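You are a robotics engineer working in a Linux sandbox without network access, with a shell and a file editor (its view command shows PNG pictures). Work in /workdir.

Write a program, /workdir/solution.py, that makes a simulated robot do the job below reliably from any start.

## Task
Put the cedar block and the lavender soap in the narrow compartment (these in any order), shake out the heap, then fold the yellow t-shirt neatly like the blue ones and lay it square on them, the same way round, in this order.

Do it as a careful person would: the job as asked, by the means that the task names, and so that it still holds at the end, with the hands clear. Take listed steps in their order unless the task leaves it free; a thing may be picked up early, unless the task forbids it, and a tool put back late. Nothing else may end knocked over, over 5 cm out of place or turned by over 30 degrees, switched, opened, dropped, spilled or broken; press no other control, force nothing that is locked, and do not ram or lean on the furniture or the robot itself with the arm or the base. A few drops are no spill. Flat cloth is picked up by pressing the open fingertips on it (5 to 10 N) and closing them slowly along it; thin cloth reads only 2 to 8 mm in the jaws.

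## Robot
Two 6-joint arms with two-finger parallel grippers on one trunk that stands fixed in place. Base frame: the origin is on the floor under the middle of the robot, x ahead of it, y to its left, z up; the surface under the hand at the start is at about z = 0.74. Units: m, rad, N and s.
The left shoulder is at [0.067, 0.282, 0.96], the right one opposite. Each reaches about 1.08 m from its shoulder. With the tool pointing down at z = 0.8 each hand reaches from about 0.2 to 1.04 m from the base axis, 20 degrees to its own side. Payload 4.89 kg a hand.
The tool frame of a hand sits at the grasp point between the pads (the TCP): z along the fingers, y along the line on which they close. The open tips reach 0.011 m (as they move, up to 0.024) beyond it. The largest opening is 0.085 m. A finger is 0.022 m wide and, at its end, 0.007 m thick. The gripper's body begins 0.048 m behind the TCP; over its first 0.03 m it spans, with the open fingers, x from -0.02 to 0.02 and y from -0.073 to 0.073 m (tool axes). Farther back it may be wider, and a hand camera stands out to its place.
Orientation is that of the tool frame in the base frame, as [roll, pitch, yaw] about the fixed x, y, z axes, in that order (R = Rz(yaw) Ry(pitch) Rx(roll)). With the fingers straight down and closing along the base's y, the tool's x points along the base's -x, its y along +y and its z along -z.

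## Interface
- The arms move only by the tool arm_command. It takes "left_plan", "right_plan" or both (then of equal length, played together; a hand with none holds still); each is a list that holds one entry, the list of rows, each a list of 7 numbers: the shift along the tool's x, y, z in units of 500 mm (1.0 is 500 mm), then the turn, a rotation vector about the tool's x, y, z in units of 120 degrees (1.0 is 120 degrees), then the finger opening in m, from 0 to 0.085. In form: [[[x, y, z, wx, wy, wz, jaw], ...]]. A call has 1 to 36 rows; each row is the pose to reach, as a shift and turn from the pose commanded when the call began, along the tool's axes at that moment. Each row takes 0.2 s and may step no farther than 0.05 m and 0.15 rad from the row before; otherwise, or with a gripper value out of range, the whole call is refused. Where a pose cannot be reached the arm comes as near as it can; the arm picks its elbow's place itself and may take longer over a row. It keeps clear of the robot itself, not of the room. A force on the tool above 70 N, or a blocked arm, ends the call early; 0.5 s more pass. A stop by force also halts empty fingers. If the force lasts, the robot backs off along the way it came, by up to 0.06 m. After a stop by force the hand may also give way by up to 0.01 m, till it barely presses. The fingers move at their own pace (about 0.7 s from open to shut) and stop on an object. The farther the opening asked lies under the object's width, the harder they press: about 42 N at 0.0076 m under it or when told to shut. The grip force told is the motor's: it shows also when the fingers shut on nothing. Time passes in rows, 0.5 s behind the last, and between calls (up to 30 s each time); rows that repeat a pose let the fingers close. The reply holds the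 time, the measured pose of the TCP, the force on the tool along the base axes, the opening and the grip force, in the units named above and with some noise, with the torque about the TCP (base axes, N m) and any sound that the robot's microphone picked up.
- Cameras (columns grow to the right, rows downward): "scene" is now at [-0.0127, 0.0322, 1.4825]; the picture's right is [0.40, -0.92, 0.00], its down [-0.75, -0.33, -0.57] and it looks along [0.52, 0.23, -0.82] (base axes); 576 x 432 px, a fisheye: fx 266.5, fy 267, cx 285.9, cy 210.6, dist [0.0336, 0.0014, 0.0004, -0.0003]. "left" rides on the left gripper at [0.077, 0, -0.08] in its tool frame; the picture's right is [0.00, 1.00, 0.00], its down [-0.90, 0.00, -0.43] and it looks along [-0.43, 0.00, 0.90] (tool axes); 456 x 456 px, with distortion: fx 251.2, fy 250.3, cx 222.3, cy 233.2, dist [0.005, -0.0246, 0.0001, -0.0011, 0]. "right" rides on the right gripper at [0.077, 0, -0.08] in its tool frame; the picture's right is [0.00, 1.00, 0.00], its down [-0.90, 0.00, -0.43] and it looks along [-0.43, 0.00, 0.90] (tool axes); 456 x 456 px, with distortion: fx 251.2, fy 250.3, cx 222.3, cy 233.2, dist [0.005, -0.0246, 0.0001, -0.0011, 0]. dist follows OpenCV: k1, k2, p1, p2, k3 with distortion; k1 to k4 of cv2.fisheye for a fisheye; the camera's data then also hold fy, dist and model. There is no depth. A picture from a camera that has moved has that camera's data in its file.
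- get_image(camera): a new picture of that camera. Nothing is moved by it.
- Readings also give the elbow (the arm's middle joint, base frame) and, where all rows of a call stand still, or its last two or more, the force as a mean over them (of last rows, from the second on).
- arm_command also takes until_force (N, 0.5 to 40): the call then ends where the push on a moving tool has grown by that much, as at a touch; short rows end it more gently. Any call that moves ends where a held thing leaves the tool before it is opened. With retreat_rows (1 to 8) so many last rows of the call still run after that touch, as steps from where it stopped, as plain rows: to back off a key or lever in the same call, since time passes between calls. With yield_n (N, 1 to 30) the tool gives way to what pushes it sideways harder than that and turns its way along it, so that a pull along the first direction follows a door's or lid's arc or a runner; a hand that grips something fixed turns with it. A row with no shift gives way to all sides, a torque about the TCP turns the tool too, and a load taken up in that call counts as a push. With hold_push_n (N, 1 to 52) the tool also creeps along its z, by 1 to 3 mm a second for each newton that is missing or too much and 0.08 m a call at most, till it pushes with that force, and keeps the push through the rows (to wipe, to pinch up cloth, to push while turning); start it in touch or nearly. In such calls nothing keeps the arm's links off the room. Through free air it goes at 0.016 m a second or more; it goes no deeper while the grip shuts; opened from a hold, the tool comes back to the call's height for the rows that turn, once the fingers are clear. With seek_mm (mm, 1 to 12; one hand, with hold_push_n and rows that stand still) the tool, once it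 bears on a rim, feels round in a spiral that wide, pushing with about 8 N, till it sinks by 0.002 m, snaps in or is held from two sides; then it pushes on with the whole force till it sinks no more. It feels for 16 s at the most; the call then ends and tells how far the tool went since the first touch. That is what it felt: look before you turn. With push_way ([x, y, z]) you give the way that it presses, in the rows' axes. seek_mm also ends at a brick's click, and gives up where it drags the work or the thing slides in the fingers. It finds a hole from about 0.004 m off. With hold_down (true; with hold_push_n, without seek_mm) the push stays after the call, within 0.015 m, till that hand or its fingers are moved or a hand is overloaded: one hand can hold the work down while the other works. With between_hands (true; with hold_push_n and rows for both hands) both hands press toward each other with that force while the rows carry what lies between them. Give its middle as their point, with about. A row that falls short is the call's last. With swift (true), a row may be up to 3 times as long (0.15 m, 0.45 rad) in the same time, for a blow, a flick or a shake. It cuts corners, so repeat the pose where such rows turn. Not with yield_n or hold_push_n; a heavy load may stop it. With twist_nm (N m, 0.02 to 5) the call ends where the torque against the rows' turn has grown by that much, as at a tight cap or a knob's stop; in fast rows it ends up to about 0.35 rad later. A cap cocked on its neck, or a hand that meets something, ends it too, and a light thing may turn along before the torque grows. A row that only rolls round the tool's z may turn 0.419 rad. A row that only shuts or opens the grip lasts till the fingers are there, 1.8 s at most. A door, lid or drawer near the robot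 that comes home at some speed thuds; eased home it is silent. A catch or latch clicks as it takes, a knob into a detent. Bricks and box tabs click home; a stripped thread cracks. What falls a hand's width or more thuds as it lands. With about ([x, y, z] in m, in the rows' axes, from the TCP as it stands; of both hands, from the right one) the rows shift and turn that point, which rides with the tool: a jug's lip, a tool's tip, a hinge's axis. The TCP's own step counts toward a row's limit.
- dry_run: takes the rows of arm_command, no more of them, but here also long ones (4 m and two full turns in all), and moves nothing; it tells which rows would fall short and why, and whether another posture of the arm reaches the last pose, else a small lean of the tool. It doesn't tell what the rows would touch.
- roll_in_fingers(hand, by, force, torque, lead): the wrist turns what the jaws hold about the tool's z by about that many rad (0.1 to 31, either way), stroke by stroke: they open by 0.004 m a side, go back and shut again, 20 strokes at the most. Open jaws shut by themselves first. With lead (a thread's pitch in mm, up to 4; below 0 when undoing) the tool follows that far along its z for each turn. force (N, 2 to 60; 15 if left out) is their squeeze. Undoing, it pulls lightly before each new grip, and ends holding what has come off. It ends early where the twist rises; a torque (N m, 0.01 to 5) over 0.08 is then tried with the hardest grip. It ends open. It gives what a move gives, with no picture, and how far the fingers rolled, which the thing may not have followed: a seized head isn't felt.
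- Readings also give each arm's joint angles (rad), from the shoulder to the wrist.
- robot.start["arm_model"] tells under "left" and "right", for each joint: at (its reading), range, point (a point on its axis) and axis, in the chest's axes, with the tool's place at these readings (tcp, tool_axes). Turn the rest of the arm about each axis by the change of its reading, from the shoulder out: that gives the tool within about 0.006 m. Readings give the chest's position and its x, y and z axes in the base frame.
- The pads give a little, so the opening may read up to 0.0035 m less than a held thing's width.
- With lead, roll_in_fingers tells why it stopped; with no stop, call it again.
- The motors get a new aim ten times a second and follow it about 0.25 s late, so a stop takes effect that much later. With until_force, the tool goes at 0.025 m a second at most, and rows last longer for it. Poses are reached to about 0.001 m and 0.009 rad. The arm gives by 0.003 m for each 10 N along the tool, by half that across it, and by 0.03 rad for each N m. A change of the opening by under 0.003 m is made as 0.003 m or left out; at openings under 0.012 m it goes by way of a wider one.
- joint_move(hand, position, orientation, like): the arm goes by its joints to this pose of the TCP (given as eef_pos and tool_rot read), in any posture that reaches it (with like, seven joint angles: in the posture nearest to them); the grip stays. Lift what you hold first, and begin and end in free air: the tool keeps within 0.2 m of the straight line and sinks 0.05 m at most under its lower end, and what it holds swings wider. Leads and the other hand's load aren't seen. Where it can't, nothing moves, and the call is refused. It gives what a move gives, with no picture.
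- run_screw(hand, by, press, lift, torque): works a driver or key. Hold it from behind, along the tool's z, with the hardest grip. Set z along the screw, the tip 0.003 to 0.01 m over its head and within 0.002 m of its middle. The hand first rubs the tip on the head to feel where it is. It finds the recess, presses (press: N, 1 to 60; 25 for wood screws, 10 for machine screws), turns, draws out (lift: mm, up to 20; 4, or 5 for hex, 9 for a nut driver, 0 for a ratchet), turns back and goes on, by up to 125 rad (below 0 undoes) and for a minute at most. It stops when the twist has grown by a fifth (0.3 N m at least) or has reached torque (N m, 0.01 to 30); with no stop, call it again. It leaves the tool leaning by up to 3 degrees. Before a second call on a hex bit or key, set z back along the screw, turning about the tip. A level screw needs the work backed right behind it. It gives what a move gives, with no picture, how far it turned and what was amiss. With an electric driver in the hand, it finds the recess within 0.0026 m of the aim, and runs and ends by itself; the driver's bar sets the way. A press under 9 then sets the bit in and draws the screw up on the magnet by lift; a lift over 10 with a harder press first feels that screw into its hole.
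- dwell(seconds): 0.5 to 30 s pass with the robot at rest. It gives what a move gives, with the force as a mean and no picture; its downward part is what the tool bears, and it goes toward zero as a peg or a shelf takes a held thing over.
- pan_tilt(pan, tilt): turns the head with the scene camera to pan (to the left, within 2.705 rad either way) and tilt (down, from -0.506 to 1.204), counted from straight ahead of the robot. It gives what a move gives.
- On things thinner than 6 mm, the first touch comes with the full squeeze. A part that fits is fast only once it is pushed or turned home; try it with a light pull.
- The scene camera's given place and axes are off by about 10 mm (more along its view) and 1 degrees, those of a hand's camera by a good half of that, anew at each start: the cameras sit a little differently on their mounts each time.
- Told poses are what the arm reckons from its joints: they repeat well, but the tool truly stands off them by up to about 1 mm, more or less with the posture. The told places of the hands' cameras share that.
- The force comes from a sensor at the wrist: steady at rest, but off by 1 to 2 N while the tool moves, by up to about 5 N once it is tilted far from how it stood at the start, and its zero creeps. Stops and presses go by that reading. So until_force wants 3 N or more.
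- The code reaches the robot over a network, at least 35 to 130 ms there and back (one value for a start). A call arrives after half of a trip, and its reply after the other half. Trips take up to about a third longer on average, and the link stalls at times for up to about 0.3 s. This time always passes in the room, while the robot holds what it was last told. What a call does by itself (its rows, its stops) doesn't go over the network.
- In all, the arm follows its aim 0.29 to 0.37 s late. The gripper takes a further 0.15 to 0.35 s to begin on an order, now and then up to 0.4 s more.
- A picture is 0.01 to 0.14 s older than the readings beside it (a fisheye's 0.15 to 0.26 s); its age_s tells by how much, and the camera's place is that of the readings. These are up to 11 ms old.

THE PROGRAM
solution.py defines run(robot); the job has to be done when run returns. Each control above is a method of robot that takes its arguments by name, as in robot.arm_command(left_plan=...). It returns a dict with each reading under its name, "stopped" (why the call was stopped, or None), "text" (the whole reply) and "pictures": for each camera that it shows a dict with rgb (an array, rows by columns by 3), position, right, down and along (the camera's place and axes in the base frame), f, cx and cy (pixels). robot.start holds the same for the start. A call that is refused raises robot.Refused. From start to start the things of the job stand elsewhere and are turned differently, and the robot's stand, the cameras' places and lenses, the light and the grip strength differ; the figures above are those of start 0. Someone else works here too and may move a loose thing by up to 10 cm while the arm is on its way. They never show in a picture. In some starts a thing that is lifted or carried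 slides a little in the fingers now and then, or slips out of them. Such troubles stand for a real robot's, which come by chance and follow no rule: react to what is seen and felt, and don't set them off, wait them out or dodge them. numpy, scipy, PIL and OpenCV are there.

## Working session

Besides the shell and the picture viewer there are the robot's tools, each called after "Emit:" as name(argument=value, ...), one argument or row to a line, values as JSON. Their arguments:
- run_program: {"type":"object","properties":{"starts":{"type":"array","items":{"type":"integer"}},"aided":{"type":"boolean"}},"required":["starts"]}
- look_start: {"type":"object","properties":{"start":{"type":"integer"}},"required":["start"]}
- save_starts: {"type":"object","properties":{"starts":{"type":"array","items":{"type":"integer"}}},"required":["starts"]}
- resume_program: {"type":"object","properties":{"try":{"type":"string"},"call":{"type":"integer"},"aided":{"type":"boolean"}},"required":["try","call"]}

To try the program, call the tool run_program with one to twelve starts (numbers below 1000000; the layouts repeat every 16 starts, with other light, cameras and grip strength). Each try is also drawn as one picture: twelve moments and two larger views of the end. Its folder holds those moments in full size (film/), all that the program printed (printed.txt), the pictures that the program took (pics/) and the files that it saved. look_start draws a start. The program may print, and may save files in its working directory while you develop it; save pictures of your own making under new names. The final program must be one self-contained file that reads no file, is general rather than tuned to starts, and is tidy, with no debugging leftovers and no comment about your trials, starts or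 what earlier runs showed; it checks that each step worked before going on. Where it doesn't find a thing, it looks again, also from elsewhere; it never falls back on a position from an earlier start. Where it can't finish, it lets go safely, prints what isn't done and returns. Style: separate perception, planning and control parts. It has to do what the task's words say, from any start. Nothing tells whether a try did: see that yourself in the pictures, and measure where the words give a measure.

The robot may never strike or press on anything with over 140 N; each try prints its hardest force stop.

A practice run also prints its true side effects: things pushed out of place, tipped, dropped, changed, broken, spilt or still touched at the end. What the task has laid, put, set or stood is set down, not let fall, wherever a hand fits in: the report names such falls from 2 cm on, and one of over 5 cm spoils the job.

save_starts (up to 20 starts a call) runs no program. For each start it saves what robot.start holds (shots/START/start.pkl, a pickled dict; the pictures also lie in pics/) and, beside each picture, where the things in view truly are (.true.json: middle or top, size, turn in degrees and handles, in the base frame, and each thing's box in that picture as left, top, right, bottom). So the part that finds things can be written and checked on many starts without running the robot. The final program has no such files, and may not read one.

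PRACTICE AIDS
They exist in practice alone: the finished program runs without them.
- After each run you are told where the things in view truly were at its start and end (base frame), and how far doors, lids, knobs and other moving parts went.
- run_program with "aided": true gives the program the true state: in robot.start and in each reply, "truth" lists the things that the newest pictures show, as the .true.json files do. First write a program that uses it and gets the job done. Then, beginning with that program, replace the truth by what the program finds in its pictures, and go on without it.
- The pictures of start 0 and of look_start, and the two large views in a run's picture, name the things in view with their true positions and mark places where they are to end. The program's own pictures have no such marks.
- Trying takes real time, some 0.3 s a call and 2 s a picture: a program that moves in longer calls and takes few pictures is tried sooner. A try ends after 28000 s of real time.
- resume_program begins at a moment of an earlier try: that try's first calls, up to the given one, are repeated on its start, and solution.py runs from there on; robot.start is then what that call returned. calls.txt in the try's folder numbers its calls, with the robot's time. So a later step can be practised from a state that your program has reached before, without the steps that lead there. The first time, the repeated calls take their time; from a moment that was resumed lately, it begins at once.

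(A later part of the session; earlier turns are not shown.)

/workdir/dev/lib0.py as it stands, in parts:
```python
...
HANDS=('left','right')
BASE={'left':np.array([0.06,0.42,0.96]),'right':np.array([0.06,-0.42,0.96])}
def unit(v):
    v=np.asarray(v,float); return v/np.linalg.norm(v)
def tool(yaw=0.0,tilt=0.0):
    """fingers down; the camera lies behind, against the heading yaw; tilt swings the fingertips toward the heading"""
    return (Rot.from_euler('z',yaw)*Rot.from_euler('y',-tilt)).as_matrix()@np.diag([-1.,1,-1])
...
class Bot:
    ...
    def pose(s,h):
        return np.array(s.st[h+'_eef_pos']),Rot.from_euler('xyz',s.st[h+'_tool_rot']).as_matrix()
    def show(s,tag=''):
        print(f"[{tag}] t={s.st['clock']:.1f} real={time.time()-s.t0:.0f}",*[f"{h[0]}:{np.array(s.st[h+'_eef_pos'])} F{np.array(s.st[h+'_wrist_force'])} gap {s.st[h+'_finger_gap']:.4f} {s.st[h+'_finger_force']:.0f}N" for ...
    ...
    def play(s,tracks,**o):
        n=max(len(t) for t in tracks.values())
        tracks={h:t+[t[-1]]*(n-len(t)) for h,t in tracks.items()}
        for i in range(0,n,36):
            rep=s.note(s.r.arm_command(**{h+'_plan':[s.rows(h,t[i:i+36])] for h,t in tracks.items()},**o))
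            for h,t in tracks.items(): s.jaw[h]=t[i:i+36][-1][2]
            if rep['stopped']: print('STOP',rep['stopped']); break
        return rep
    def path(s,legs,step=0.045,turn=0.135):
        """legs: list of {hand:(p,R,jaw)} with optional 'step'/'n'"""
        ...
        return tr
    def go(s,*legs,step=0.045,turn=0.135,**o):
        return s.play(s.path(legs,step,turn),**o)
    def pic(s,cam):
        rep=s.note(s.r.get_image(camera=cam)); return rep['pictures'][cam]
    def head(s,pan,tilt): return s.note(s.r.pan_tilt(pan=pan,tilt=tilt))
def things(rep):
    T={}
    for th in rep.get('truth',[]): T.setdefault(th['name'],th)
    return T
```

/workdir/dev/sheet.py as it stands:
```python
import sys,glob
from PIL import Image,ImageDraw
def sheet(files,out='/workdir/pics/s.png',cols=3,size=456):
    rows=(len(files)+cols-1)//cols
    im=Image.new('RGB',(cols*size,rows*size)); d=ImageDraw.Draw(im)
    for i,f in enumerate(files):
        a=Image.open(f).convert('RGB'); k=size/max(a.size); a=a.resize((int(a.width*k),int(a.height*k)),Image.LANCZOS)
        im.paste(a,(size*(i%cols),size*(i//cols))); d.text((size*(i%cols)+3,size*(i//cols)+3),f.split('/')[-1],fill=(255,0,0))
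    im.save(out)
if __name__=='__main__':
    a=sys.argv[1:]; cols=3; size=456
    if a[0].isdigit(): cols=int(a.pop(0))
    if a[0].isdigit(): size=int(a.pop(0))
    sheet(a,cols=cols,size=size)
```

```bash
cd /workdir/runs; cut -c1-250 004_start0/printed.txt | head -14;  cut -c1-250 004_start7/printed.txt | head -8; ls 004_start0/pics | grep png; python3 -c "
from PIL import Image
import glob
for s in (0,7):
    f=sorted(glob.glob(f'004_start{s}/pics/*scene.png'))[-1]
    Image.open(f).crop((170,120,370,320)).resize((640,640),Image.LANCZOS).save(f'/workdir/pics/c{s}.png')"; python3 ../dev/sheet.py 3 456 $(ls 004_start0/pics/*left.png | tail -2) ../pics/c0.png $(ls 004_start0/pics/*right.png | tail -2) ../pics/c7.png
```

```text
[above] t=4.8 real=7 l:[0.814 0.116 0.88 ] F[0.4 0.  0.2] gap 0.0304 0N r:[ 0.769 -0.14   0.88 ] F[ 0.1  0.6 -0.5] gap 0.0399 0N None
[pre] t=6.1 real=11 l:[0.814 0.116 0.775] F[0.  0.2 0.1] gap 0.0304 0N r:[ 0.769 -0.14   0.88 ] F[-0.2  0.9  0.4] gap 0.0399 0N None
STOP stopped in row 4 (left hand): the force on the tool changed by as much as was asked; the commanded pose now lies on the row's line, as far along as the tool got
[touch] t=7.6 real=25 l:[0.815 0.116 0.769] F[-0.4 -0.1  2.3] gap 0.0304 1N r:[ 0.769 -0.14   0.88 ] F[0.  1.1 0. ] gap 0.0399 0N stopped in row 4 (left hand): the force on the tool changed by as much as was asked; the commanded pose now lies on the 
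[shut] t=13.3 real=71 l:[0.815 0.116 0.769] F[0.8 0.7 5.8] gap 0.0028 16N r:[ 0.769 -0.14   0.88 ] F[0.2 1.1 0.2] gap 0.0399 0N None
['clock: 13.3', "left joints allow a turn about the tool's z of: [1.571, -4.363]"]
[pre] t=14.7 real=82 l:[0.815 0.116 0.769] F[0.4 0.  6.1] gap 0.0028 15N r:[ 0.769 -0.09   0.775] F[ 0.1  0.7 -0.4] gap 0.0399 0N None
STOP stopped in row 4 (right hand): the force on the tool changed by as much as was asked; the commanded pose now lies on the row's line, as far along as the tool got
[touch] t=16.2 real=94 l:[0.815 0.116 0.769] F[0.4 0.2 2.2] gap 0.0028 16N r:[ 0.77  -0.09   0.765] F[-0.6  0.3  1.4] gap 0.0399 0N stopped in row 4 (right hand): the force on the tool changed by as much as was asked; the commanded pose now lies on t
[shut] t=19.1 real=115 l:[0.815 0.116 0.769] F[ 0.5 -0.1  1.9] gap 0.0028 16N r:[ 0.77  -0.09   0.766] F[-1.6  0.5  6. ] gap 0.0038 42N None
['clock: 19.1', "right joints allow a turn about the tool's z of: [4.189, -1.745]"]
[lift] t=22.7 real=150 l:[0.7   0.251 1.248] F[ 0.1 -0.2 -0.4] gap 0.0028 15N r:[ 0.698 -0.051  1.245] F[-0.4  1.4 -0.2] gap 0.0038 42N None
{'name': 'yellow t-shirt', 'centre': [0.694, 0.114, 1.116], 'corners': [[0.736, 0.238, 1.159], [0.68, 0.263, 0.949], [0.672, -0.044, 1.21], [0.699, -0.06, 1.22]], 'top_z': 1.238, 'own_corners': [[0.69, 0.265, 0.95], [0.697, -0.03, 0.954], [0.697, -0.
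[wide] t=23.9 real=163 l:[0.7  0.29 1.25] F[ 0.3 -0.6 -0.5] gap 0.0028 15N r:[ 0.701 -0.089  1.252] F[-0.6  1.7  0. ] gap 0.0038 42N None
[above] t=5.1 real=7 l:[0.883 0.041 0.88 ] F[-0.2 -0.2  0.3] gap 0.0304 0N r:[ 0.791 -0.199  0.879] F[ 0.2 -0.3  0.4] gap 0.0405 0N None
[pre] t=6.4 real=12 l:[0.883 0.041 0.775] F[0.  0.  0.3] gap 0.0304 0N r:[ 0.791 -0.199  0.88 ] F[-0.2  0.3 -0.1] gap 0.0405 0N None
STOP stopped in row 4 (left hand): the force on the tool changed by as much as was asked; the commanded pose now lies on the row's line, as far along as the tool got
[touch] t=8.0 real=26 l:[0.883 0.041 0.769] F[ 0.3 -0.3  1.9] gap 0.0304 0N r:[ 0.791 -0.199  0.88 ] F[ 0.   0.5 -0.1] gap 0.0405 0N stopped in row 4 (left hand): the force on the tool changed by as much as was asked; the commanded pose now lies on t
[shut] t=13.8 real=77 l:[0.883 0.042 0.769] F[-0.9 -0.2  6. ] gap 0.0036 5N r:[ 0.791 -0.199  0.88 ] F[-0.1  0.2 -0.4] gap 0.0405 0N None
['clock: 13.8', "left joints allow a turn about the tool's z of: [1.396, -4.538]"]
[pre] t=15.5 real=91 l:[0.884 0.041 0.769] F[-1.   0.7  6.6] gap 0.0036 4N r:[ 0.791 -0.149  0.775] F[ 0.3 -0.2  0.5] gap 0.0405 0N None
STOP stopped in row 5 (right hand): the force on the tool changed by as much as was asked; the commanded pose now lies on the row's line, as far along as the tool got
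000_left.png
000_right.png
000_scene.png
005_left.png
009_left.png
011_right.png
015_right.png
017_scene.png
022_scene.png
```

View /workdir/pics/s.png

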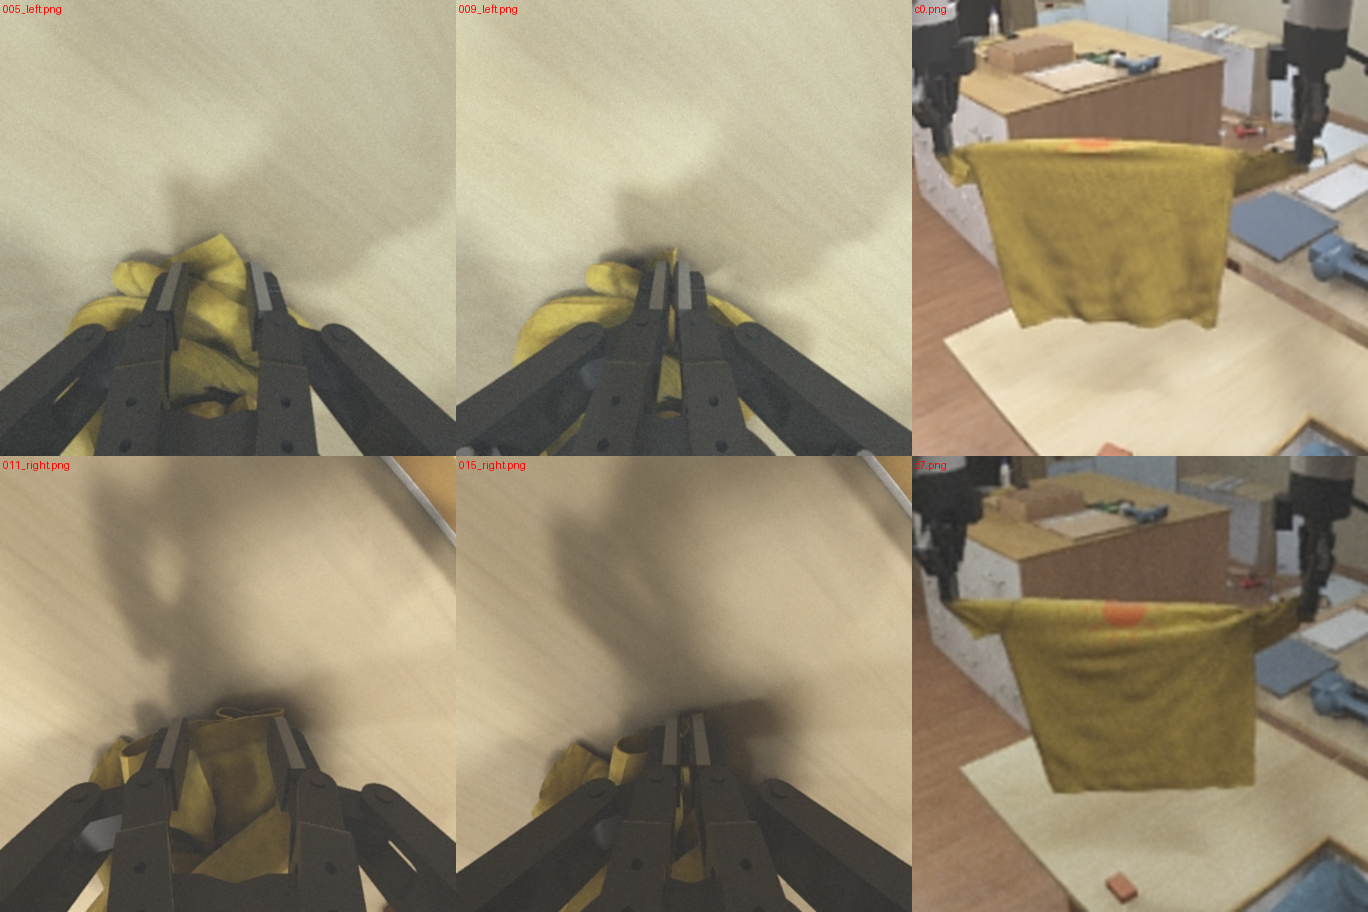

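```bash
cd /workdir && cat >> dev/lib0.py <<'EOF'
def posture(h,p,R):
    """stretch of the arm (shoulder to first wrist joint) and the last joint's angle"""
    z=R[:,2]; w=np.asarray(p)-0.242*z-BASE[h]; side=1 if h=='left' else -1
    psi=np.arctan2(w[1],w[0])+side*np.arcsin(min(1,0.134/np.hypot(w[0],w[1])))
    n=np.array([-np.sin(psi),np.cos(psi),0]); e=unit(np.cross(z,n))
    w1=w-0.1*e+side*0.134*n
    return np.linalg.norm(w1), np.arctan2(R[:,1]@e,-R[:,0]@e), psi
def lean(h,p,R,limit=0.80,most=1.2):
    d=unit(np.r_[(np.asarray(p)-BASE[h])[:2],0]); ax=np.cross(d,[0,0,1.]); best=None
    for t in np.arange(0,most,0.02):
        Q=Rot.from_rotvec(ax*t).as_matrix()@R; s=posture(h,p,Q)[0]
        if s<=limit: return Q
        if best is None or s<best[0]: best=(s,Q)
    return best[1]
def radial(h,p): return np.arctan2(p[1]-BASE[h][1],p[0]-BASE[h][0])
def pinch_tool(h,p,yaw,limit=0.80):
    for t in np.arange(0,0.7,0.02):
        if posture(h,p,tool(yaw,t))[0]<=limit: break
    return tool(yaw,t)
def tip(R,gap):
    return 0.024*(1-(gap/0.085)**2)+0.011*(gap/0.085)**2
class Frame:
    def __init__(s,T):
        tr=T['wardrobe tray']; a=np.radians(tr['yaw']); s.a=a
        s.o=np.array(tr['centre'][:2]); s.ex=np.array([np.cos(a),np.sin(a)]); s.ey=np.array([-np.sin(a),np.cos(a)])
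    def __call__(s,x,y,z): return np.r_[s.o+x*s.ex+y*s.ey,z]
    def inv(s,p): return np.array([(p[:2]-s.o)@s.ex,(p[:2]-s.o)@s.ey])
def tcp_for(q,R,gap,above=0.0):
    """TCP that puts the lower edge of the fingertips on the point q of the table"""
    x=R[:,0] if R[2,0]<0 else -R[:,0]
    p=np.array([q[0],q[1],0.74+above])-R[:,2]*tip(R,gap)
    p[2]-=0.011*x[2]; p[:2]-=0.011*x[:2]*min(1,abs(x[2])/0.2)*0.6
    return p
def extra(rep): return [l for l in rep['text'].split('\n') if not l.startswith(('left_','right_','chest','head','clock')) and 'allow a turn' not in l]
def pinch(b,G,push=7,above=0.012,hover=0.06):
    """G: {hand:(q,R,opening)}"""
    b.go({h:(tcp_for(q,R,op,hover),R,op) for h,(q,R,op) in G.items()},{h:(tcp_for(q,R,op,above),R,op) for h,(q,R,op) in G.items()}); b.show('pre')
    rep=b.go({**{h:() for h in G},'n':7},hold_push_n=push); b.show('touch'); print(extra(rep))
    rep=b.go({h:(None,None,0.0) for h in G},hold_push_n=push); b.show('shut'); print(extra(rep))
def tell(b,F):
    y=things(b.st).get('yellow t-shirt')
    if y: print('   shirt',[np.r_[F.inv(np.array(p)),p[2]] for p in y['own_corners']+[y['neck']]],'open',y['lies_open'],'top',y['top_z'])
EOF
cat > dev/t3.py <<'EOF'
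from lib0 import *
import pickle
for s in range(4):
    d=pickle.load(open(f'/workdir/shots/{s}/start.pkl','rb'))
    for h in HANDS:
        p=np.array(d[h+'_eef_pos']); R=Rot.from_euler('xyz',d[h+'_tool_rot']).as_matrix(); q=d[h+'_joint angles']
        print(h,np.array(posture(h,p,R)),np.sqrt(.425**2+.392**2+2*.425*.392*np.cos(q[3])),q[6],q[0])
for t in (0,.2,.4,.6,.8,1.0):
    for z in (0.76,1.05):
        r=[r for r in np.arange(.8,1.2,.002) if posture('left',BASE['left']*[1,1,0]+[r,0,z],tool(0,t))[0]<0.81]
        print(t,z,r[-1])
EOF
cd dev; python3 t3.py
```

```text
left [0.564 0.054 0.054] 0.5638270572952299 -0.054 -0.054
right [ 0.593 -0.054 -0.053] 0.5926272507908058 -0.054 -0.054
left [ 0.629 -0.019 -0.017] 0.6288984638251144 0.017 0.017
right [ 0.553 -0.028 -0.028] 0.5531125326516334 -0.03 -0.03
left [ 0.541 -0.125 -0.124] 0.5413045887735922 0.124 0.124
right [0.586 0.08  0.08 ] 0.5855624499783909 0.08 0.08
left [0.562 0.022 0.022] 0.5617577715269579 -0.023 -0.021
right [0.575 0.255 0.254] 0.5752296889798552 0.253 0.255
0 0.76 0.9180000000000001
0 1.05 0.8480000000000001
0.2 0.76 0.9640000000000002
0.2 1.05 0.9060000000000001
0.4 0.76 1.0060000000000002
0.4 1.05 0.9580000000000002
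0.6 0.76 1.0360000000000003
0.6 1.05 1.0040000000000002
0.8 0.76 1.0560000000000003
0.8 1.05 1.0420000000000003
1.0 0.76 1.0640000000000003
1.0 1.05 1.0660000000000003
```

```bash
cd /workdir && cat >> dev/lib0.py <<'EOF'
def wrap(a): return (a+np.pi)%(2*np.pi)-np.pi
def view_pose(h,q,height=0.42):
    """tool pose whose camera looks at the table point q from as nearly above as the arm allows"""
    yaw=radial(h,q); d=np.array([np.cos(yaw),np.sin(yaw),0])
    for back in np.arange(0.0,0.6,0.01):
        cam=np.array([q[0],q[1],0.74+height])-d*back
        tilt=np.arctan2(back,height)-0.445+0.17
        R=tool(yaw,tilt); p=cam-R@[0.077,0,-0.08]
        if posture(h,p,R)[0]<0.80: break
    return p,R
def lean_track(tr,limit=0.80):
    return {h:[(p,lean(h,p,R,limit),j) for p,R,j in t] for h,t in tr.items()}
def farthest(h,a,b,R,limit=0.805):
    """the point nearest to b on the line from a that the hand reaches"""
    for f in np.arange(1,0,-0.01):
        p=a+f*(b-a)
        if posture(h,p,lean(h,p,R,limit,0.95))[0]<=limit: break
    return p
PARK={'left':([0.45,0.5,1.0],tool(0)),'right':([0.45,-0.5,1.0],tool(0))}
EOF
cat > dev/stB.py <<'EOF'
def stageB(b,F):
    y=things(b.r.start)['yellow t-shirt']
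    sr,sl=np.array(y['own_corners'][2]),np.array(y['own_corners'][3])
    d=unit((sl-sr)[:2]); a=np.arctan2(d[1],d[0])
    sl=sl+np.r_[d*0.006,0]; sr=sr+np.r_[d[1]*0.012,-d[0]*0.012,0]
    yl=wrap(a+np.pi+0.2); yr=wrap(a+0.2)
    yl=max(yl,radial('left',sl)-0.9); yr=min(yr,radial('right',sr)+0.9)
    G={'left':(sl,pinch_tool('left',sl+[0,0,0.12],yl),0.03),'right':(sr,pinch_tool('right',sr+[0,0,0.12],yr),0.036)}
    b.head(0.05,0.75)
    b.go({h:(tcp_for(q,R,op,0.14),R,op) for h,(q,R,op) in G.items()}); b.show('above')
    pinch(b,G)
    RL,RR=tool(-1.0),tool(1.0); c=np.array([0.72,0.1,1.15])
    b.go({h:(b.pose(h)[0]+[-0.02,0,0.08],) for h in HANDS},{'left':(c+[0,0.15,0],RL),'right':(c-[0,0.15,0],RR)},{'left':(c+[0,0.215,0],),'right':(c-[0,0.215,0],)}); b.show('lift')
    S=0.215
    def at(dx,dz,n=1): return {'left':(c+[dx,S,dz],),'right':(c+[dx,-S,dz],),'n':n}
    b.go(at(0,0.1),at(0,0),at(0,0.1),at(0,0),at(0,0.1),at(0,0),at(0,0,2),step=0.14,swift=True); b.show('shake'); b.pic('scene'); tell(b,F)
    z0=1.06
    pl=farthest('left',F(-0.33,-0.19,z0),F(-0.66,-0.02,z0),RL)
    er=F(-0.18,0.215,z0); best=None
    for ang in np.arange(0.0,1.3,0.02):
        pr=pl+2*S*np.r_[F.ey*np.cos(ang)+F.ex*np.sin(ang),0]
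        if posture('right',pr,lean('right',pr,RR,0.805,0.95))[0]<=0.805: break
    print('lay from',F.inv(pl),F.inv(pr))
    L0,R0=lean('left',pl,RL,0.805,0.95),lean('right',pr,RR,0.805,0.95)
    up=np.array([0,0,0.04])
    b.go({'left':(pl+up,L0),'right':(pr+up,R0)},{'left':(pl,L0),'right':(pr,R0),'n':3}); b.show('out'); print(extra(b.st))
    el=F(-0.33,-0.19,0.775); er=F(-0.18,0.215,0.775)
    legs=[]
    for f in np.arange(1,13)/12:
        g=f**1.3; zz=z0+(0.775-z0)*min(1,1-(1-f)**1.3)
        l={}
        for h,p0,p1,Ra,Rb in (('left',pl,el,L0,RL),('right',pr,er,R0,lean('right',er,RR))):
            p=p0+g*(p1-p0); p[2]=zz
            l[h]=(p,lean(h,p,Slerp([0,1],Rot.from_matrix([Ra,Rb]))(f).as_matrix(),0.808))
        legs.append(l)
    b.go(*legs); b.show('laid'); print(extra(b.st))
    b.go({h:(None,None,0.03) for h in HANDS}); b.show('open')
    b.go({h:(b.pose(h)[0]+[-0.02,0,0.06],None,0.03) for h in HANDS},{'left':(*view_pose('left',F(-0.42,0.05,0)),0.085),'right':PARK['right']}); b.show('view')
    b.pic('left'); b.pic('scene'); tell(b,F)
EOF
cat > dev/e3.py <<'EOF'
def run(robot):
    b=Bot(robot); T=things(robot.start); F=Frame(T)
    stageB(b,F)
EOF
cat dev/lib0.py dev/stB.py dev/e3.py > solution.py
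cat > dev/mock.py <<'EOF'
"""kinematic stand-in for the robot: checks rows and reach, for finding plain programming errors"""
import sys,pickle,json,numpy as np
from scipy.spatial.transform import Rotation as Rot
import lib0
class Mock:
    class Refused(Exception): pass
    def __init__(s,n):
        s.start=pickle.load(open(f'/workdir/shots/{n}/start.pkl','rb'))
        s.start['truth']=json.load(open(f'/workdir/shots/{n}/pics/000_scene.true.json'))['things']
        s.st=dict(s.start); s.n=0
    def arm_command(s,**k):
        s.n+=1
        for h in ('left','right'):
            if h+'_plan' not in k: continue
            rows=k[h+'_plan'][0]; assert 1<=len(rows)<=36
            p0=np.array(s.st[h+'_eef_pos']); R0=Rot.from_euler('xyz',s.st[h+'_tool_rot']).as_matrix(); pp,RR=p0,R0
            m=3 if k.get('swift') else 1; worst=0
            for r in rows:
                p=p0+R0@np.array(r[:3])*0.5; R=R0@Rot.from_rotvec(np.array(r[3:6])*np.radians(120)).as_matrix()
                assert np.linalg.norm(p-pp)<=0.05*m+1e-9 and Rot.from_matrix(RR.T@R).magnitude()<=0.15*m+1e-9 and 0<=r[6]<=0.085,(s.n,h,r)
                st,j6,_=lib0.posture(h,p,R); worst=max(worst,st)
                if abs(j6)>2.95: print('!! joint6',s.n,h,j6)
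                pp,RR=p,R
            if worst>0.814: print('!! reach',s.n,h,round(worst,3))
            s.st[h+'_eef_pos']=list(pp); s.st[h+'_tool_rot']=list(Rot.from_matrix(RR).as_euler('xyz')); s.st[h+'_finger_gap']=max(0.003,rows[-1][6])
        s.st['clock']+=0.2*len(rows)+0.5
        return dict(s.st)
    def get_image(s,camera): return dict(s.st)
    def pan_tilt(s,pan,tilt): return dict(s.st)
    def dwell(s,seconds): return dict(s.st)
if __name__=='__main__':
    import io,contextlib
    ns={}; exec(open('/workdir/solution.py').read(),ns)
    for n in map(int,sys.argv[1:]):
        m=Mock(n); f=io.StringIO()
        with contextlib.redirect_stdout(f): ns['run'](m)
        print(n,'clock',round(m.st['clock'],1),[l for l in f.getvalue().split('\n') if l.startswith(('!!','lay'))])
EOF
cd dev; python3 mock.py 0 1 4 8 10 13 7
```

```text
0 clock 20.8 ['lay from [-0.66 -0.02] [-0.446  0.353]', '!! reach 7 left 0.821']
1 clock 20.8 ['lay from [-0.66 -0.02] [-0.493  0.376]', '!! reach 7 left 0.821']
4 clock 21.8 ['lay from [-0.66 -0.02] [-0.329  0.254]', '!! reach 7 right 0.814']
8 clock 21.4 ['lay from [-0.66 -0.02] [-0.37   0.298]', '!! reach 7 left 0.815']
10 clock 20.8 ['lay from [-0.66 -0.02] [-0.439  0.349]', '!! reach 7 left 0.82']
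13 clock 21.6 ['lay from [-0.66 -0.02] [-0.334  0.261]', '!! reach 7 left 0.816']
7 clock 21.4 ['lay from [-0.66 -0.02] [-0.396  0.32 ]', '!! reach 7 left 0.818']
```

```bash
cd /workdir && python3 - <<'EOF'
s=open('dev/lib0.py').read()
s=s.replace("""    def go(s,*legs,step=0.045,turn=0.135,**o):
        return s.play(s.path(legs,step,turn),**o)""","""    def go(s,*legs,step=0.045,turn=0.13,**o):
        tr=s.path(legs,step,turn)
        tr={h:[(p,lean(h,p,R,0.811),j) for p,R,j in t] for h,t in tr.items()}
        out={h:[] for h in tr}; cur={h:(*s.pose(h),s.jaw[h]) for h in tr}; lim=0.145*(3 if o.get('swift') else 1)
        for i in range(len(next(iter(tr.values())))):
            rv={h:Rot.from_matrix(cur[h][1].T@tr[h][i][1]).as_rotvec() for h in tr}
            n=max(1,int(np.ceil(max(np.linalg.norm(v) for v in rv.values())/lim)))
            for h in tr:
                a,c=cur[h],tr[h][i]
                out[h]+=[(a[0]+(c[0]-a[0])*k/n,a[1]@Rot.from_rotvec(rv[h]*k/n).as_matrix(),c[2]) for k in range(1,n+1)]
                cur[h]=c
        return s.play(out,**o)""")
s=s.replace("for t in np.arange(0,most,0.02):\n        Q=","for t in np.arange(0,most,0.005):\n        Q=")
open('dev/lib0.py','w').write(s)
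EOF
cat dev/lib0.py dev/stB.py dev/e3.py > solution.py; cd dev; python3 mock.py 0 1 4 8 10 13 7
```

```text
0 clock 21.0 ['lay from [-0.66 -0.02] [-0.454  0.357]']
1 clock 20.8 ['lay from [-0.66 -0.02] [-0.493  0.376]']
4 clock 21.8 ['lay from [-0.66 -0.02] [-0.329  0.254]']
8 clock 21.6 ['lay from [-0.66 -0.02] [-0.37   0.298]']
10 clock 20.8 ['lay from [-0.66 -0.02] [-0.439  0.349]']
13 clock 21.6 ['lay from [-0.66 -0.02] [-0.334  0.261]']
7 clock 21.4 ['lay from [-0.66 -0.02] [-0.396  0.32 ]']
```

Emit:
run_program(
  starts=[0,1,4,8,10,13],
  aided=true,
)

```text
start 0: the program ran to its end; ended at 27 s after 14 calls; force stops 0; side effects: none; picture: runs/005_start0/film.png
truly, at the start (base frame, m): cedar block middle [0.618, 0.112, 0.75], turned 67.0 degrees; narrow compartment top [0.392, -0.102, 0.745], turned -132.0 degrees; lavender soap middle [0.545, 0.067, 0.75], turned 77.0 degrees; yellow t-shirt middle [0.794, 0.017, 0.772], its own corners (two of the hem, then the upper outer ends) [[0.736, 0.072, 0.741], [0.792, 0.025, 0.741], [0.755, -0.086, 0.741], [0.812, 0.11, 0.741]], the middle of its top edge [0.834, -0.059, 0.745], 21% lying open; folded blue t-shirt middle [0.514, -0.208, 0.776], turned -131.0 degrees; folded blue t-shirt middle [0.52, -0.217, 0.755], turned -132.0 degrees; wardrobe tray middle [0.493, -0.192, 0.755], turned -132.0 degrees; battery pack middle [1.007, -0.418, 0.807], turned -42.0 degrees
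truly, at the end (base frame, m): cedar block middle [0.588, 0.093, 0.75], turned 79.0 degrees; narrow compartment top [0.392, -0.102, 0.745], turned -132.0 degrees; lavender soap middle [0.545, 0.067, 0.75], turned 77.0 degrees; yellow t-shirt middle [0.767, 0.023, 0.748], its own corners (two of the hem, then the upper outer ends) [[0.878, 0.229, 0.742], [0.996, -0.053, 0.747], [0.772, -0.199, 0.751], [0.597, 0.191, 0.747]], the middle of its top edge [0.795, 0.038, 0.752], 64% lying open; folded blue t-shirt middle [0.514, -0.208, 0.776], turned -131.0 degrees; folded blue t-shirt middle [0.52, -0.217, 0.755], turned -132.0 degrees; wardrobe tray middle [0.493, -0.192, 0.755], turned -132.0 degrees
truly, parts that move: cordless stapler trigger slides from 0 (shut) to 7 (open) mm: -0 at the start, -0 to -0 on the way, -0 at the end
[above] t=4.2 real=5 l:[0.814 0.115 0.902] F[0.1 0.1 0.4] gap 0.0304 0N r:[ 0.767 -0.089  0.902] F[-1.7  0.3  0.8] gap 0.0364 0N None
[pre] t=5.7 real=11 l:[0.814 0.117 0.774] F[ 0.1  0.  -0.1] gap 0.0304 0N r:[ 0.766 -0.089  0.773] F[-1.4  0.8  0.4] gap 0.0364 0N None
[touch] t=7.8 real=33 l:[0.814 0.117 0.768] F[-1.3  0.8  6.9] gap 0.0304 1N r:[ 0.767 -0.089  0.765] F[-0.1  0.3  5.8] gap 0.0367 0N None
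[]
[shut] t=9.3 real=52 l:[0.815 0.117 0.769] F[ 0.8 -0.7  6.4] gap 0.0024 42N r:[ 0.767 -0.089  0.766] F[-0.9  0.5  7.2] gap 0.0046 42N None
[]
[lift] t=12.4 real=94 l:[0.72  0.314 1.147] F[ 0.3 -0.5 -0.5] gap 0.0024 42N r:[ 0.721 -0.113  1.146] F[-1.5  2.  -0.9] gap 0.0038 42N None
[shake] t=15.8 real=128 l:[0.72  0.315 1.151] F[ 0.2 -0.6 -0.1] gap 0.0024 42N r:[ 0.72  -0.115  1.15 ] F[-0.4  0.3  0. ] gap 0.0046 42N None
   shirt [array([-0.45 , -0.11 ,  0.819]), array([-0.238,  0.1  ,  0.856]), array([-0.211,  0.116,  1.125]), array([-0.53 , -0.17 ,  1.108]), array([-0.383,  0.013,  1.013])] open 0.17 top 1.142
lay from [-0.66 -0.02] [-0.454  0.357]
[out] t=19.0 real=164 l:[0.919 0.311 1.059] F[ 0.  -0.5  0.1] gap 0.0024 42N r:[ 1.062 -0.093  1.06 ] F[3.7 5.2 3.8] gap 0.0038 42N None
[]
[laid] t=22.3 real=201 l:[0.574 0.179 0.775] F[ 0.8 -0.1  0.6] gap 0.0024 42N r:[ 0.772 -0.202  0.776] F[ 0.2  1.1 -0.1] gap 0.0038 42N None
[]
[open] t=23.8 real=215 l:[0.574 0.179 0.775] F[0.  0.3 0.2] gap 0.0304 0N r:[ 0.771 -0.202  0.776] F[-0.3  0.9 -0.3] gap 0.0301 0N None
[view] t=27.3 real=228 l:[0.795 0.094 1.075] F[ 0.   0.  -0.5] gap 0.0851 0N r:[ 0.45  -0.501  0.999] F[-0.3  1.1 -0.3] gap 0.0301 0N None
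   shirt [array([-0.57 ,  0.004,  0.742]), array([-0.44 ,  0.281,  0.747]), array([-0.181,  0.212,  0.751]), array([-0.354, -0.179,  0.747]), array([-0.373,  0.071,  0.752])] open 0.64 top 0.774

start 1: the program ran to its end; ended at 32 s after 14 calls; force stops 0; side effects: none; picture: runs/005_start1/film.png
truly, at the start (base frame, m): cedar block middle [0.611, 0.071, 0.75], turned -70.0 degrees; narrow compartment top [0.366, -0.137, 0.745], turned -136.0 degrees; lavender soap middle [0.49, 0.037, 0.75], turned 25.0 degrees; yellow t-shirt middle [0.725, -0.038, 0.772], its own corners (two of the hem, then the upper outer ends) [[0.666, 0.014, 0.741], [0.723, -0.031, 0.741], [0.69, -0.143, 0.741], [0.74, 0.055, 0.741]], the middle of its top edge [0.768, -0.114, 0.745], 20% lying open; folded blue t-shirt middle [0.479, -0.252, 0.776], turned -136.0 degrees; folded blue t-shirt middle [0.48, -0.262, 0.755], turned -137.0 degrees; wardrobe tray middle [0.459, -0.234, 0.755], turned -136.0 degrees; battery pack middle [0.972, -0.454, 0.807], turned -42.0 degrees
truly, at the end (base frame, m): cedar block middle [0.576, 0.057, 0.75], turned -69.0 degrees; narrow compartment top [0.366, -0.137, 0.745], turned -136.0 degrees; lavender soap middle [0.49, 0.037, 0.75], turned 25.0 degrees; yellow t-shirt middle [0.731, -0.036, 0.747], its own corners (two of the hem, then the upper outer ends) [[0.823, 0.178, 0.742], [0.955, -0.102, 0.742], [0.738, -0.264, 0.748], [0.587, 0.132, 0.75]], the middle of its top edge [0.773, -0.024, 0.746], 63% lying open; folded blue t-shirt middle [0.479, -0.252, 0.776], turned -136.0 degrees; folded blue t-shirt middle [0.48, -0.262, 0.755], turned -137.0 degrees; wardrobe tray middle [0.459, -0.234, 0.755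], turned -136.0 degrees
truly, parts that move: cordless stapler trigger slides from 0 (shut) to 7 (open) mm: -0 at the start, -0 to -0 on the way, -0 at the end
[above] t=4.4 real=5 l:[0.741 0.061 0.902] F[-0.2  0.  -0.2] gap 0.0300 0N r:[ 0.701 -0.146  0.901] F[ 0.4 -1.1 -0.2] gap 0.0360 0N None
[pre] t=6.0 real=11 l:[0.742 0.06  0.775] F[ 0.2 -0.1  0.7] gap 0.0300 0N r:[ 0.702 -0.146  0.774] F[ 0.6 -0.8 -0.2] gap 0.0360 0N None
[touch] t=8.2 real=35 l:[0.742 0.061 0.768] F[-0.8  0.7  7.5] gap 0.0304 1N r:[ 0.702 -0.146  0.765] F[-0.9 -1.1  7.1] gap 0.0364 1N None
[]
[shut] t=14.0 real=111 l:[0.742 0.061 0.769] F[-0.5  0.7  7. ] gap 0.0036 5N r:[ 0.702 -0.146  0.766] F[ 0.8 -1.   6.2] gap 0.0043 25N None
[]
[lift] t=17.2 real=158 l:[0.719 0.314 1.147] F[ 0.2 -2.1 -0.3] gap 0.0032 5N r:[ 0.719 -0.113  1.146] F[ 0.3  1.1 -0.4] gap 0.0043 25N None
[shake] t=20.6 real=196 l:[0.72  0.315 1.15 ] F[ 0.2 -1.8  0.1] gap 0.0032 6N r:[ 0.72  -0.115  1.15 ] F[0.1 1.3 0.5] gap 0.0043 25N None
   shirt [array([-0.512, -0.172,  0.857]), array([-0.316,  0.04 ,  0.874]), array([-0.271,  0.095,  1.125]), array([-0.578, -0.215,  1.113]), array([-0.44 , -0.047,  1.013])] open 0.15 top 1.143
lay from [-0.66 -0.02] [-0.493  0.376]
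[out] t=24.1 real=234 l:[0.92  0.238 1.059] F[ 1.1 -1.1 -0.2] gap 0.0032 5N r:[ 1.074 -0.163  1.061] F[-0.1  0.7 -0.5] gap 0.0043 25N None
[]
[laid] t=27.3 real=258 l:[0.565 0.131 0.776] F[ 0.8 -1.4  0.1] gap 0.0032 5N r:[ 0.737 -0.263  0.776] F[-0.4  2.1  0. ] gap 0.0043 25N None
[]
[open] t=28.7 real=268 l:[0.564 0.132 0.776] F[0.2 0.  0.2] gap 0.0300 0N r:[ 0.737 -0.263  0.776] F[ 0.  -0.1 -0.3] gap 0.0304 0N None
[view] t=31.8 real=275 l:[0.774 0.035 1.076] F[-0.3  0.6  0.1] gap 0.0852 0N r:[ 0.45  -0.499  1.   ] F[ 0.7 -0.6 -0.4] gap 0.0304 0N None
   shirt [array([-0.548, -0.044,  0.742]), array([-0.448,  0.25 ,  0.742]), array([-0.18 ,  0.215,  0.748]), array([-0.346, -0.174,  0.75 ]), array([-0.372,  0.067,  0.746])] open 0.63 top 0.777

start 4: the program ran to its end; ended at 33 s after 14 calls; force stops 0; side effects: none; picture: runs/005_start4/film.png
truly, at the start (base frame, m): cedar block middle [0.781, 0.162, 0.75], turned -173.0 degrees; narrow compartment top [0.539, -0.03, 0.745], turned -134.0 degrees; lavender soap middle [0.656, 0.116, 0.75], turned -107.0 degrees; yellow t-shirt middle [0.897, 0.095, 0.772], its own corners (two of the hem, then the upper outer ends) [[0.847, 0.156, 0.741], [0.896, 0.103, 0.741], [0.847, -0.003, 0.741], [0.927, 0.185, 0.741]], the middle of its top edge [0.929, 0.014, 0.745], 21% lying open; folded blue t-shirt middle [0.656, -0.142, 0.776], turned -134.0 degrees; wardrobe tray middle [0.636, -0.125, 0.755], turned -134.0 degrees; folded blue t-shirt middle [0.659, -0.151, 0.755], turned -135.0 degrees
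truly, at the end (base frame, m): cedar block middle [0.749, 0.139, 0.75], turned -157.0 degrees; narrow compartment top [0.539, -0.03, 0.745], turned -134.0 degrees; lavender soap middle [0.656, 0.116, 0.75], turned -107.0 degrees; yellow t-shirt middle [0.907, 0.077, 0.75], its own corners (two of the hem, then the upper outer ends) [[1.028, 0.275, 0.75], [1.032, -0.022, 0.744], [0.909, -0.144, 0.749], [0.74, 0.246, 0.748]], the middle of its top edge [0.936, 0.091, 0.746], 56% lying open
[above] t=4.1 real=5 l:[0.929 0.19  0.903] F[-0.4 -0.1  0.4] gap 0.0300 0N r:[ 0.857 -0.007  0.902] F[0.4 0.3 0.2] gap 0.0363 0N None
[pre] t=5.6 real=11 l:[0.93  0.19  0.774] F[-0.4 -0.2  0.4] gap 0.0300 0N r:[ 0.859 -0.007  0.774] F[-0.1  0.1  0.3] gap 0.0363 0N None
[touch] t=7.7 real=35 l:[0.93  0.19  0.768] F[0.3 0.7 6.8] gap 0.0303 0N r:[ 0.86  -0.007  0.766] F[-1.7 -0.3  7. ] gap 0.0369 1N None
[]
[shut] t=13.4 real=110 l:[0.93  0.19  0.769] F[-0.8  0.2  6.9] gap 0.0039 5N r:[ 0.86  -0.007  0.767] F[-1.5 -0.8  6.6] gap 0.0048 23N None
[]
[lift] t=16.7 real=157 l:[0.719 0.312 1.147] F[ 0.  -0.7 -0.3] gap 0.0033 3N r:[ 0.721 -0.115  1.146] F[-0.4  0.8 -0.5] gap 0.0048 23N None
[shake] t=20.3 real=195 l:[0.72  0.315 1.15 ] F[ 0.  -0.8  0.3] gap 0.0036 4N r:[ 0.719 -0.114  1.151] F[ 0.   0.5 -0.1] gap 0.0048 23N None
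   shirt [array([-0.294, -0.185,  0.825]), array([-0.092,  0.025,  0.873]), array([-0.068,  0.051,  1.124]), array([-0.379, -0.245,  1.114]), array([-0.23 , -0.065,  1.011])] open 0.19 top 1.142
lay from [-0.66 -0.02] [-0.329  0.254]
[out] t=23.8 real=231 l:[1.08  0.364 1.059] F[-2.4  1.2  2.1] gap 0.0033 3N r:[ 1.047 -0.067  1.06 ] F[-0.6  0.1  0. ] gap 0.0045 23N None
[]
[laid] t=27.2 real=256 l:[0.727 0.245 0.776] F[ 0.6 -0.9 -0.1] gap 0.0033 3N r:[ 0.915 -0.145  0.775] F[0.7 1.1 0.7] gap 0.0045 23N None
[]
[open] t=28.5 real=265 l:[0.728 0.245 0.776] F[0.5 0.  0.1] gap 0.0300 0N r:[ 0.915 -0.145  0.775] F[0.7 0.5 0.4] gap 0.0303 0N None
[view] t=32.7 real=275 l:[0.875 0.17  1.091] F[-0.5 -0.2  0.7] gap 0.0852 0N r:[ 0.451 -0.5    0.998] F[ 0.3  0.2 -0.1] gap 0.0303 0N None
   shirt [array([-0.56 ,  0.004,  0.75 ]), array([-0.349,  0.213,  0.744]), array([-0.176,  0.21 ,  0.749]), array([-0.339, -0.183,  0.748]), array([-0.364,  0.066,  0.746])] open 0.56 top 0.784

start 8: the program ran to its end; ended at 31 s after 14 calls; force stops 0; side effects: none; picture: runs/005_start8/film.png
truly, at the start (base frame, m): cedar block middle [0.68, 0.296, 0.75], turned 78.0 degrees; narrow compartment top [0.462, 0.085, 0.745], turned -139.0 degrees; lavender soap middle [0.593, 0.216, 0.75], turned 6.0 degrees; yellow t-shirt middle [0.792, 0.139, 0.772], its own corners (two of the hem, then the upper outer ends) [[0.737, 0.197, 0.741], [0.79, 0.146, 0.741], [0.748, 0.037, 0.741], [0.815, 0.23, 0.741]], the middle of its top edge [0.828, 0.06, 0.745], 21% lying open; folded blue t-shirt middle [0.569, -0.036, 0.776], turned -138.0 degrees; folded blue t-shirt middle [0.569, -0.046, 0.755], turned -139.0 degrees; wardrobe tray middle [0.55, -0.017, 0.755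], turned -139.0 degrees
truly, at the end (base frame, m): cedar block middle [0.67, 0.29, 0.75], turned 86.0 degrees; narrow compartment top [0.462, 0.085, 0.745], turned -139.0 degrees; lavender soap middle [0.593, 0.216, 0.75], turned 6.0 degrees; yellow t-shirt middle [0.841, 0.162, 0.75], its own corners (two of the hem, then the upper outer ends) [[0.973, 0.356, 0.742], [1.011, 0.049, 0.744], [0.825, -0.058, 0.746], [0.692, 0.345, 0.744]], the middle of its top edge [0.874, 0.175, 0.753], 60% lying open
[above] t=4.4 real=5 l:[0.817 0.235 0.903] F[ 0.4 -0.1  0.3] gap 0.0304 0N r:[0.759 0.033 0.902] F[ 0.  -0.6  0.6] gap 0.0357 0N None
[pre] t=6.0 real=12 l:[0.818 0.236 0.774] F[0.2 0.  0.2] gap 0.0304 0N r:[0.76  0.033 0.774] F[0.2 0.3 0.4] gap 0.0357 0N None
[touch] t=8.2 real=35 l:[0.818 0.236 0.768] F[-0.4  0.2  6.4] gap 0.0304 0N r:[0.761 0.033 0.766] F[-0.7 -0.5  7.3] gap 0.0360 0N None
[]
[shut] t=11.0 real=72 l:[0.818 0.235 0.769] F[ 1.2 -0.2  6.1] gap 0.0024 25N r:[0.76  0.034 0.767] F[-0.8 -0.5  7.6] gap 0.0049 25N None
[]
[lift] t=14.2 real=114 l:[0.72  0.314 1.147] F[ 0.4 -1.2  0. ] gap 0.0024 25N r:[ 0.721 -0.114  1.147] F[-0.2  0.9 -0.5] gap 0.0046 25N None
[shake] t=18.0 real=155 l:[0.72  0.315 1.15 ] F[ 0.4 -0.4  0.2] gap 0.0024 25N r:[ 0.72  -0.115  1.151] F[0.6 0.5 0.3] gap 0.0046 25N None
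   shirt [array([-0.274, -0.07 ,  0.824]), array([-0.089,  0.153,  0.866]), array([-0.067,  0.183,  1.124]), array([-0.345, -0.135,  1.114]), array([-0.221,  0.055,  1.009])] open 0.19 top 1.142
lay from [-0.66 -0.02] [-0.37   0.298]
[out] t=21.5 real=193 l:[1.035 0.43  1.061] F[-0.8 -1.5 -0.4] gap 0.0024 25N r:[1.024 0.    1.059] F[-0.8 -1.1  0.1] gap 0.0046 25N None
[]
[laid] t=24.9 real=227 l:[0.674 0.344 0.775] F[ 0.9 -0.5  0.2] gap 0.0024 25N r:[ 0.827 -0.061  0.776] F[0.  0.8 0.8] gap 0.0046 25N None
[]
[open] t=26.6 real=241 l:[0.674 0.344 0.774] F[ 0.6 -0.1 -0.1] gap 0.0304 0N r:[ 0.827 -0.061  0.776] F[0.5 0.1 0.3] gap 0.0304 0N None
[view] t=30.6 real=249 l:[0.859 0.23  1.079] F[-0.1 -0.2 -0.1] gap 0.0847 0N r:[ 0.451 -0.499  1.   ] F[0.3 0.7 0.4] gap 0.0304 0N None
   shirt [array([-0.564, -0.004,  0.742]), array([-0.391,  0.253,  0.744]), array([-0.181,  0.211,  0.746]), array([-0.345, -0.18 ,  0.744]), array([-0.37 ,  0.068,  0.753])] open 0.6 top 0.778

start 10: the program ran to its end; ended at 33 s after 14 calls; force stops 0; side effects: none; picture: runs/005_start10/film.png
truly, at the start (base frame, m): cedar block middle [0.574, 0.211, 0.75], turned -140.0 degrees; narrow compartment top [0.392, -0.032, 0.745], turned -135.0 degrees; lavender soap middle [0.521, 0.105, 0.75], turned -100.0 degrees; yellow t-shirt middle [0.773, 0.071, 0.772], its own corners (two of the hem, then the upper outer ends) [[0.74, 0.143, 0.741], [0.774, 0.079, 0.741], [0.7, -0.011, 0.741], [0.825, 0.151, 0.741]], the middle of its top edge [0.783, -0.015, 0.745], 21% lying open; folded blue t-shirt middle [0.508, -0.145, 0.776], turned -134.0 degrees; folded blue t-shirt middle [0.51, -0.153, 0.755], turned -136.0 degrees; wardrobe tray middle [0.488, -0.127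, 0.755], turned -135.0 degrees
truly, at the end (base frame, m): cedar block middle [0.554, 0.196, 0.75], turned -134.0 degrees; narrow compartment top [0.392, -0.032, 0.745], turned -135.0 degrees; lavender soap middle [0.521, 0.105, 0.75], turned -100.0 degrees; yellow t-shirt middle [0.766, 0.074, 0.749], its own corners (two of the hem, then the upper outer ends) [[0.882, 0.275, 0.742], [0.97, -0.025, 0.749], [0.761, -0.144, 0.751], [0.592, 0.233, 0.749]], the middle of its top edge [0.798, 0.091, 0.748], 62% lying open; folded blue t-shirt middle [0.508, -0.145, 0.776], turned -134.0 degrees; folded blue t-shirt middle [0.51, -0.153, 0.755], turned -136.0 degrees
[above] t=4.3 real=5 l:[0.829 0.155 0.902] F[ 0.5 -0.2  0.3] gap 0.0304 0N r:[ 0.71  -0.018  0.901] F[-0.1  0.4 -0.1] gap 0.0360 0N None
[pre] t=5.8 real=11 l:[0.829 0.156 0.775] F[0.3 0.3 1.5] gap 0.0304 0N r:[ 0.71  -0.019  0.774] F[-0.4 -0.3  0.2] gap 0.0360 0N None
[touch] t=8.0 real=34 l:[0.829 0.156 0.769] F[-0.3  0.8  7.2] gap 0.0308 1N r:[ 0.71  -0.019  0.764] F[-1.  -1.1  6.7] gap 0.0364 0N None
[]
[shut] t=13.7 real=110 l:[0.829 0.156 0.77 ] F[-1.1 -2.3  7. ] gap 0.0032 11N r:[ 0.71  -0.018  0.765] F[-0.5 -0.9  6.9] gap 0.0044 26N None
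[]
[lift] t=16.8 real=152 l:[0.721 0.314 1.147] F[ 0.7 -0.7  0.1] gap 0.0032 10N r:[ 0.722 -0.114  1.146] F[ 0.3  0.1 -0.2] gap 0.0044 26N None
[shake] t=20.4 real=189 l:[0.72  0.315 1.15 ] F[ 1.1 -1.2  0.8] gap 0.0032 10N r:[ 0.72  -0.114  1.151] F[0.3 0.5 0.3] gap 0.0044 26N None
   shirt [array([-0.399, -0.083,  0.826]), array([-0.199,  0.127,  0.869]), array([-0.177,  0.153,  1.126]), array([-0.474, -0.143,  1.119]), array([-0.339,  0.037,  1.009])] open 0.19 top 1.144
lay from [-0.66 -0.02] [-0.439  0.349]
[out] t=23.8 real=222 l:[0.941 0.354 1.06 ] F[ 0.5 -1.5  1.4] gap 0.0032 10N r:[ 1.045 -0.063  1.06 ] F[ 0.  -0.8  0.8] gap 0.0044 26N None
[]
[laid] t=27.2 real=248 l:[0.586 0.241 0.775] F[-0.2 -0.2  0.8] gap 0.0032 10N r:[ 0.767 -0.151  0.776] F[ 0.  -0.3  0.9] gap 0.0044 26N None
[]
[open] t=28.7 real=259 l:[0.586 0.241 0.775] F[-0.1  0.   0.2] gap 0.0300 0N r:[ 0.767 -0.151  0.775] F[ 0.5 -0.4  0.3] gap 0.0304 0N None
[view] t=32.4 real=268 l:[0.81  0.137 1.073] F[ 0.3 -0.3  0.3] gap 0.0852 0N r:[ 0.449 -0.5    0.999] F[ 0.   0.2 -0.1] gap 0.0304 0N None
   shirt [array([-0.563, -0.006,  0.742]), array([-0.413,  0.269,  0.749]), array([-0.181,  0.205,  0.751]), array([-0.328, -0.181,  0.749]), array([-0.373,  0.065,  0.748])] open 0.62 top 0.778

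start 13: the program ran to its end; ended at 29 s after 14 calls; force stops 0; side effects: none; picture: runs/005_start13/film.png
truly, at the start (base frame, m): cedar block middle [0.709, 0.156, 0.75], turned 170.0 degrees; narrow compartment top [0.534, -0.032, 0.745], turned -135.0 degrees; lavender soap middle [0.656, 0.097, 0.75], turned 45.0 degrees; yellow t-shirt middle [0.91, 0.015, 0.772], its own corners (two of the hem, then the upper outer ends) [[0.865, 0.08, 0.741], [0.91, 0.023, 0.741], [0.852, -0.079, 0.741], [0.948, 0.102, 0.741]], the middle of its top edge [0.935, -0.068, 0.745], 21% lying open; folded blue t-shirt middle [0.649, -0.145, 0.776], turned -134.0 degrees; folded blue t-shirt middle [0.652, -0.153, 0.755], turned -136.0 degrees; wardrobe tray middle [0.629, -0.127, 0.755], turned -135.0 degrees
truly, at the end (base frame, m): cedar block middle [0.709, 0.156, 0.75], turned 170.0 degrees; narrow compartment top [0.534, -0.032, 0.745], turned -135.0 degrees; lavender soap middle [0.656, 0.097, 0.75], turned 45.0 degrees; yellow t-shirt middle [0.904, 0.075, 0.751], its own corners (two of the hem, then the upper outer ends) [[0.992, 0.276, 0.741], [1.043, -0.017, 0.741], [0.911, -0.148, 0.749], [0.74, 0.25, 0.741]], the middle of its top edge [0.927, 0.087, 0.748], 57% lying open
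[above] t=4.0 real=5 l:[0.95  0.107 0.905] F[0.1 0.2 0.5] gap 0.0304 0N r:[ 0.862 -0.085  0.902] F[-0.7  0.1  0.4] gap 0.0365 0N None
[pre] t=5.4 real=11 l:[0.951 0.108 0.776] F[0.6 0.5 0.8] gap 0.0300 0N r:[ 0.863 -0.085  0.773] F[-0.4 -0.5  0.8] gap 0.0365 0N None
[touch] t=7.5 real=33 l:[0.952 0.105 0.769] F[-0.2  1.8  6.5] gap 0.0304 1N r:[ 0.864 -0.085  0.765] F[-1.2 -1.6  7.6] gap 0.0369 1N None
[]
[shut] t=9.0 real=55 l:[0.952 0.105 0.769] F[-0.9  0.4  6.1] gap 0.0019 22N r:[ 0.864 -0.084  0.766] F[ 0.3 -0.6  7. ] gap 0.0049 22N None
[]
[lift] t=12.3 real=100 l:[0.721 0.315 1.146] F[ 0.4 -0.5  0.3] gap 0.0019 22N r:[ 0.72  -0.114  1.146] F[ 0.2  0.1 -0.1] gap 0.0049 22N None
[shake] t=15.8 real=141 l:[0.72  0.315 1.151] F[ 0.6 -0.2 -0.1] gap 0.0019 22N r:[ 0.72  -0.115  1.15 ] F[0.2 0.4 0. ] gap 0.0049 22N None
   shirt [array([-0.299, -0.19 ,  0.825]), array([-0.1  ,  0.028,  0.869]), array([-0.076,  0.054,  1.125]), array([-0.377, -0.261,  1.11 ]), array([-0.233, -0.077,  1.007])] open 0.18 top 1.143
lay from [-0.66 -0.02] [-0.334  0.261]
[out] t=19.4 real=189 l:[1.081 0.353 1.061] F[ 0.5 -0.1  1.9] gap 0.0019 22N r:[ 1.049 -0.075  1.06 ] F[1.  0.1 0.3] gap 0.0046 22N None
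[]
[laid] t=22.5 real=226 l:[0.728 0.241 0.775] F[ 0.6 -0.3  0.3] gap 0.0019 22N r:[ 0.909 -0.151  0.774] F[0.2 0.7 0.2] gap 0.0046 22N None
[]
[open] t=23.8 real=237 l:[0.728 0.241 0.775] F[0.2 0.1 0.5] gap 0.0300 0N r:[ 0.909 -0.151  0.774] F[0.1 0.1 0.2] gap 0.0304 0N None
[view] t=28.4 real=246 l:[0.873 0.163 1.09 ] F[ 0.4  0.4 -0.1] gap 0.0851 0N r:[ 0.452 -0.499  1.003] F[-0.1  0.4  0.3] gap 0.0304 0N None
   shirt [array([-0.542, -0.028,  0.741]), array([-0.371,  0.215,  0.741]), array([-0.185,  0.214,  0.749]), array([-0.345, -0.188,  0.741]), array([-0.362,  0.059,  0.748])] open 0.57 top 0.776
```

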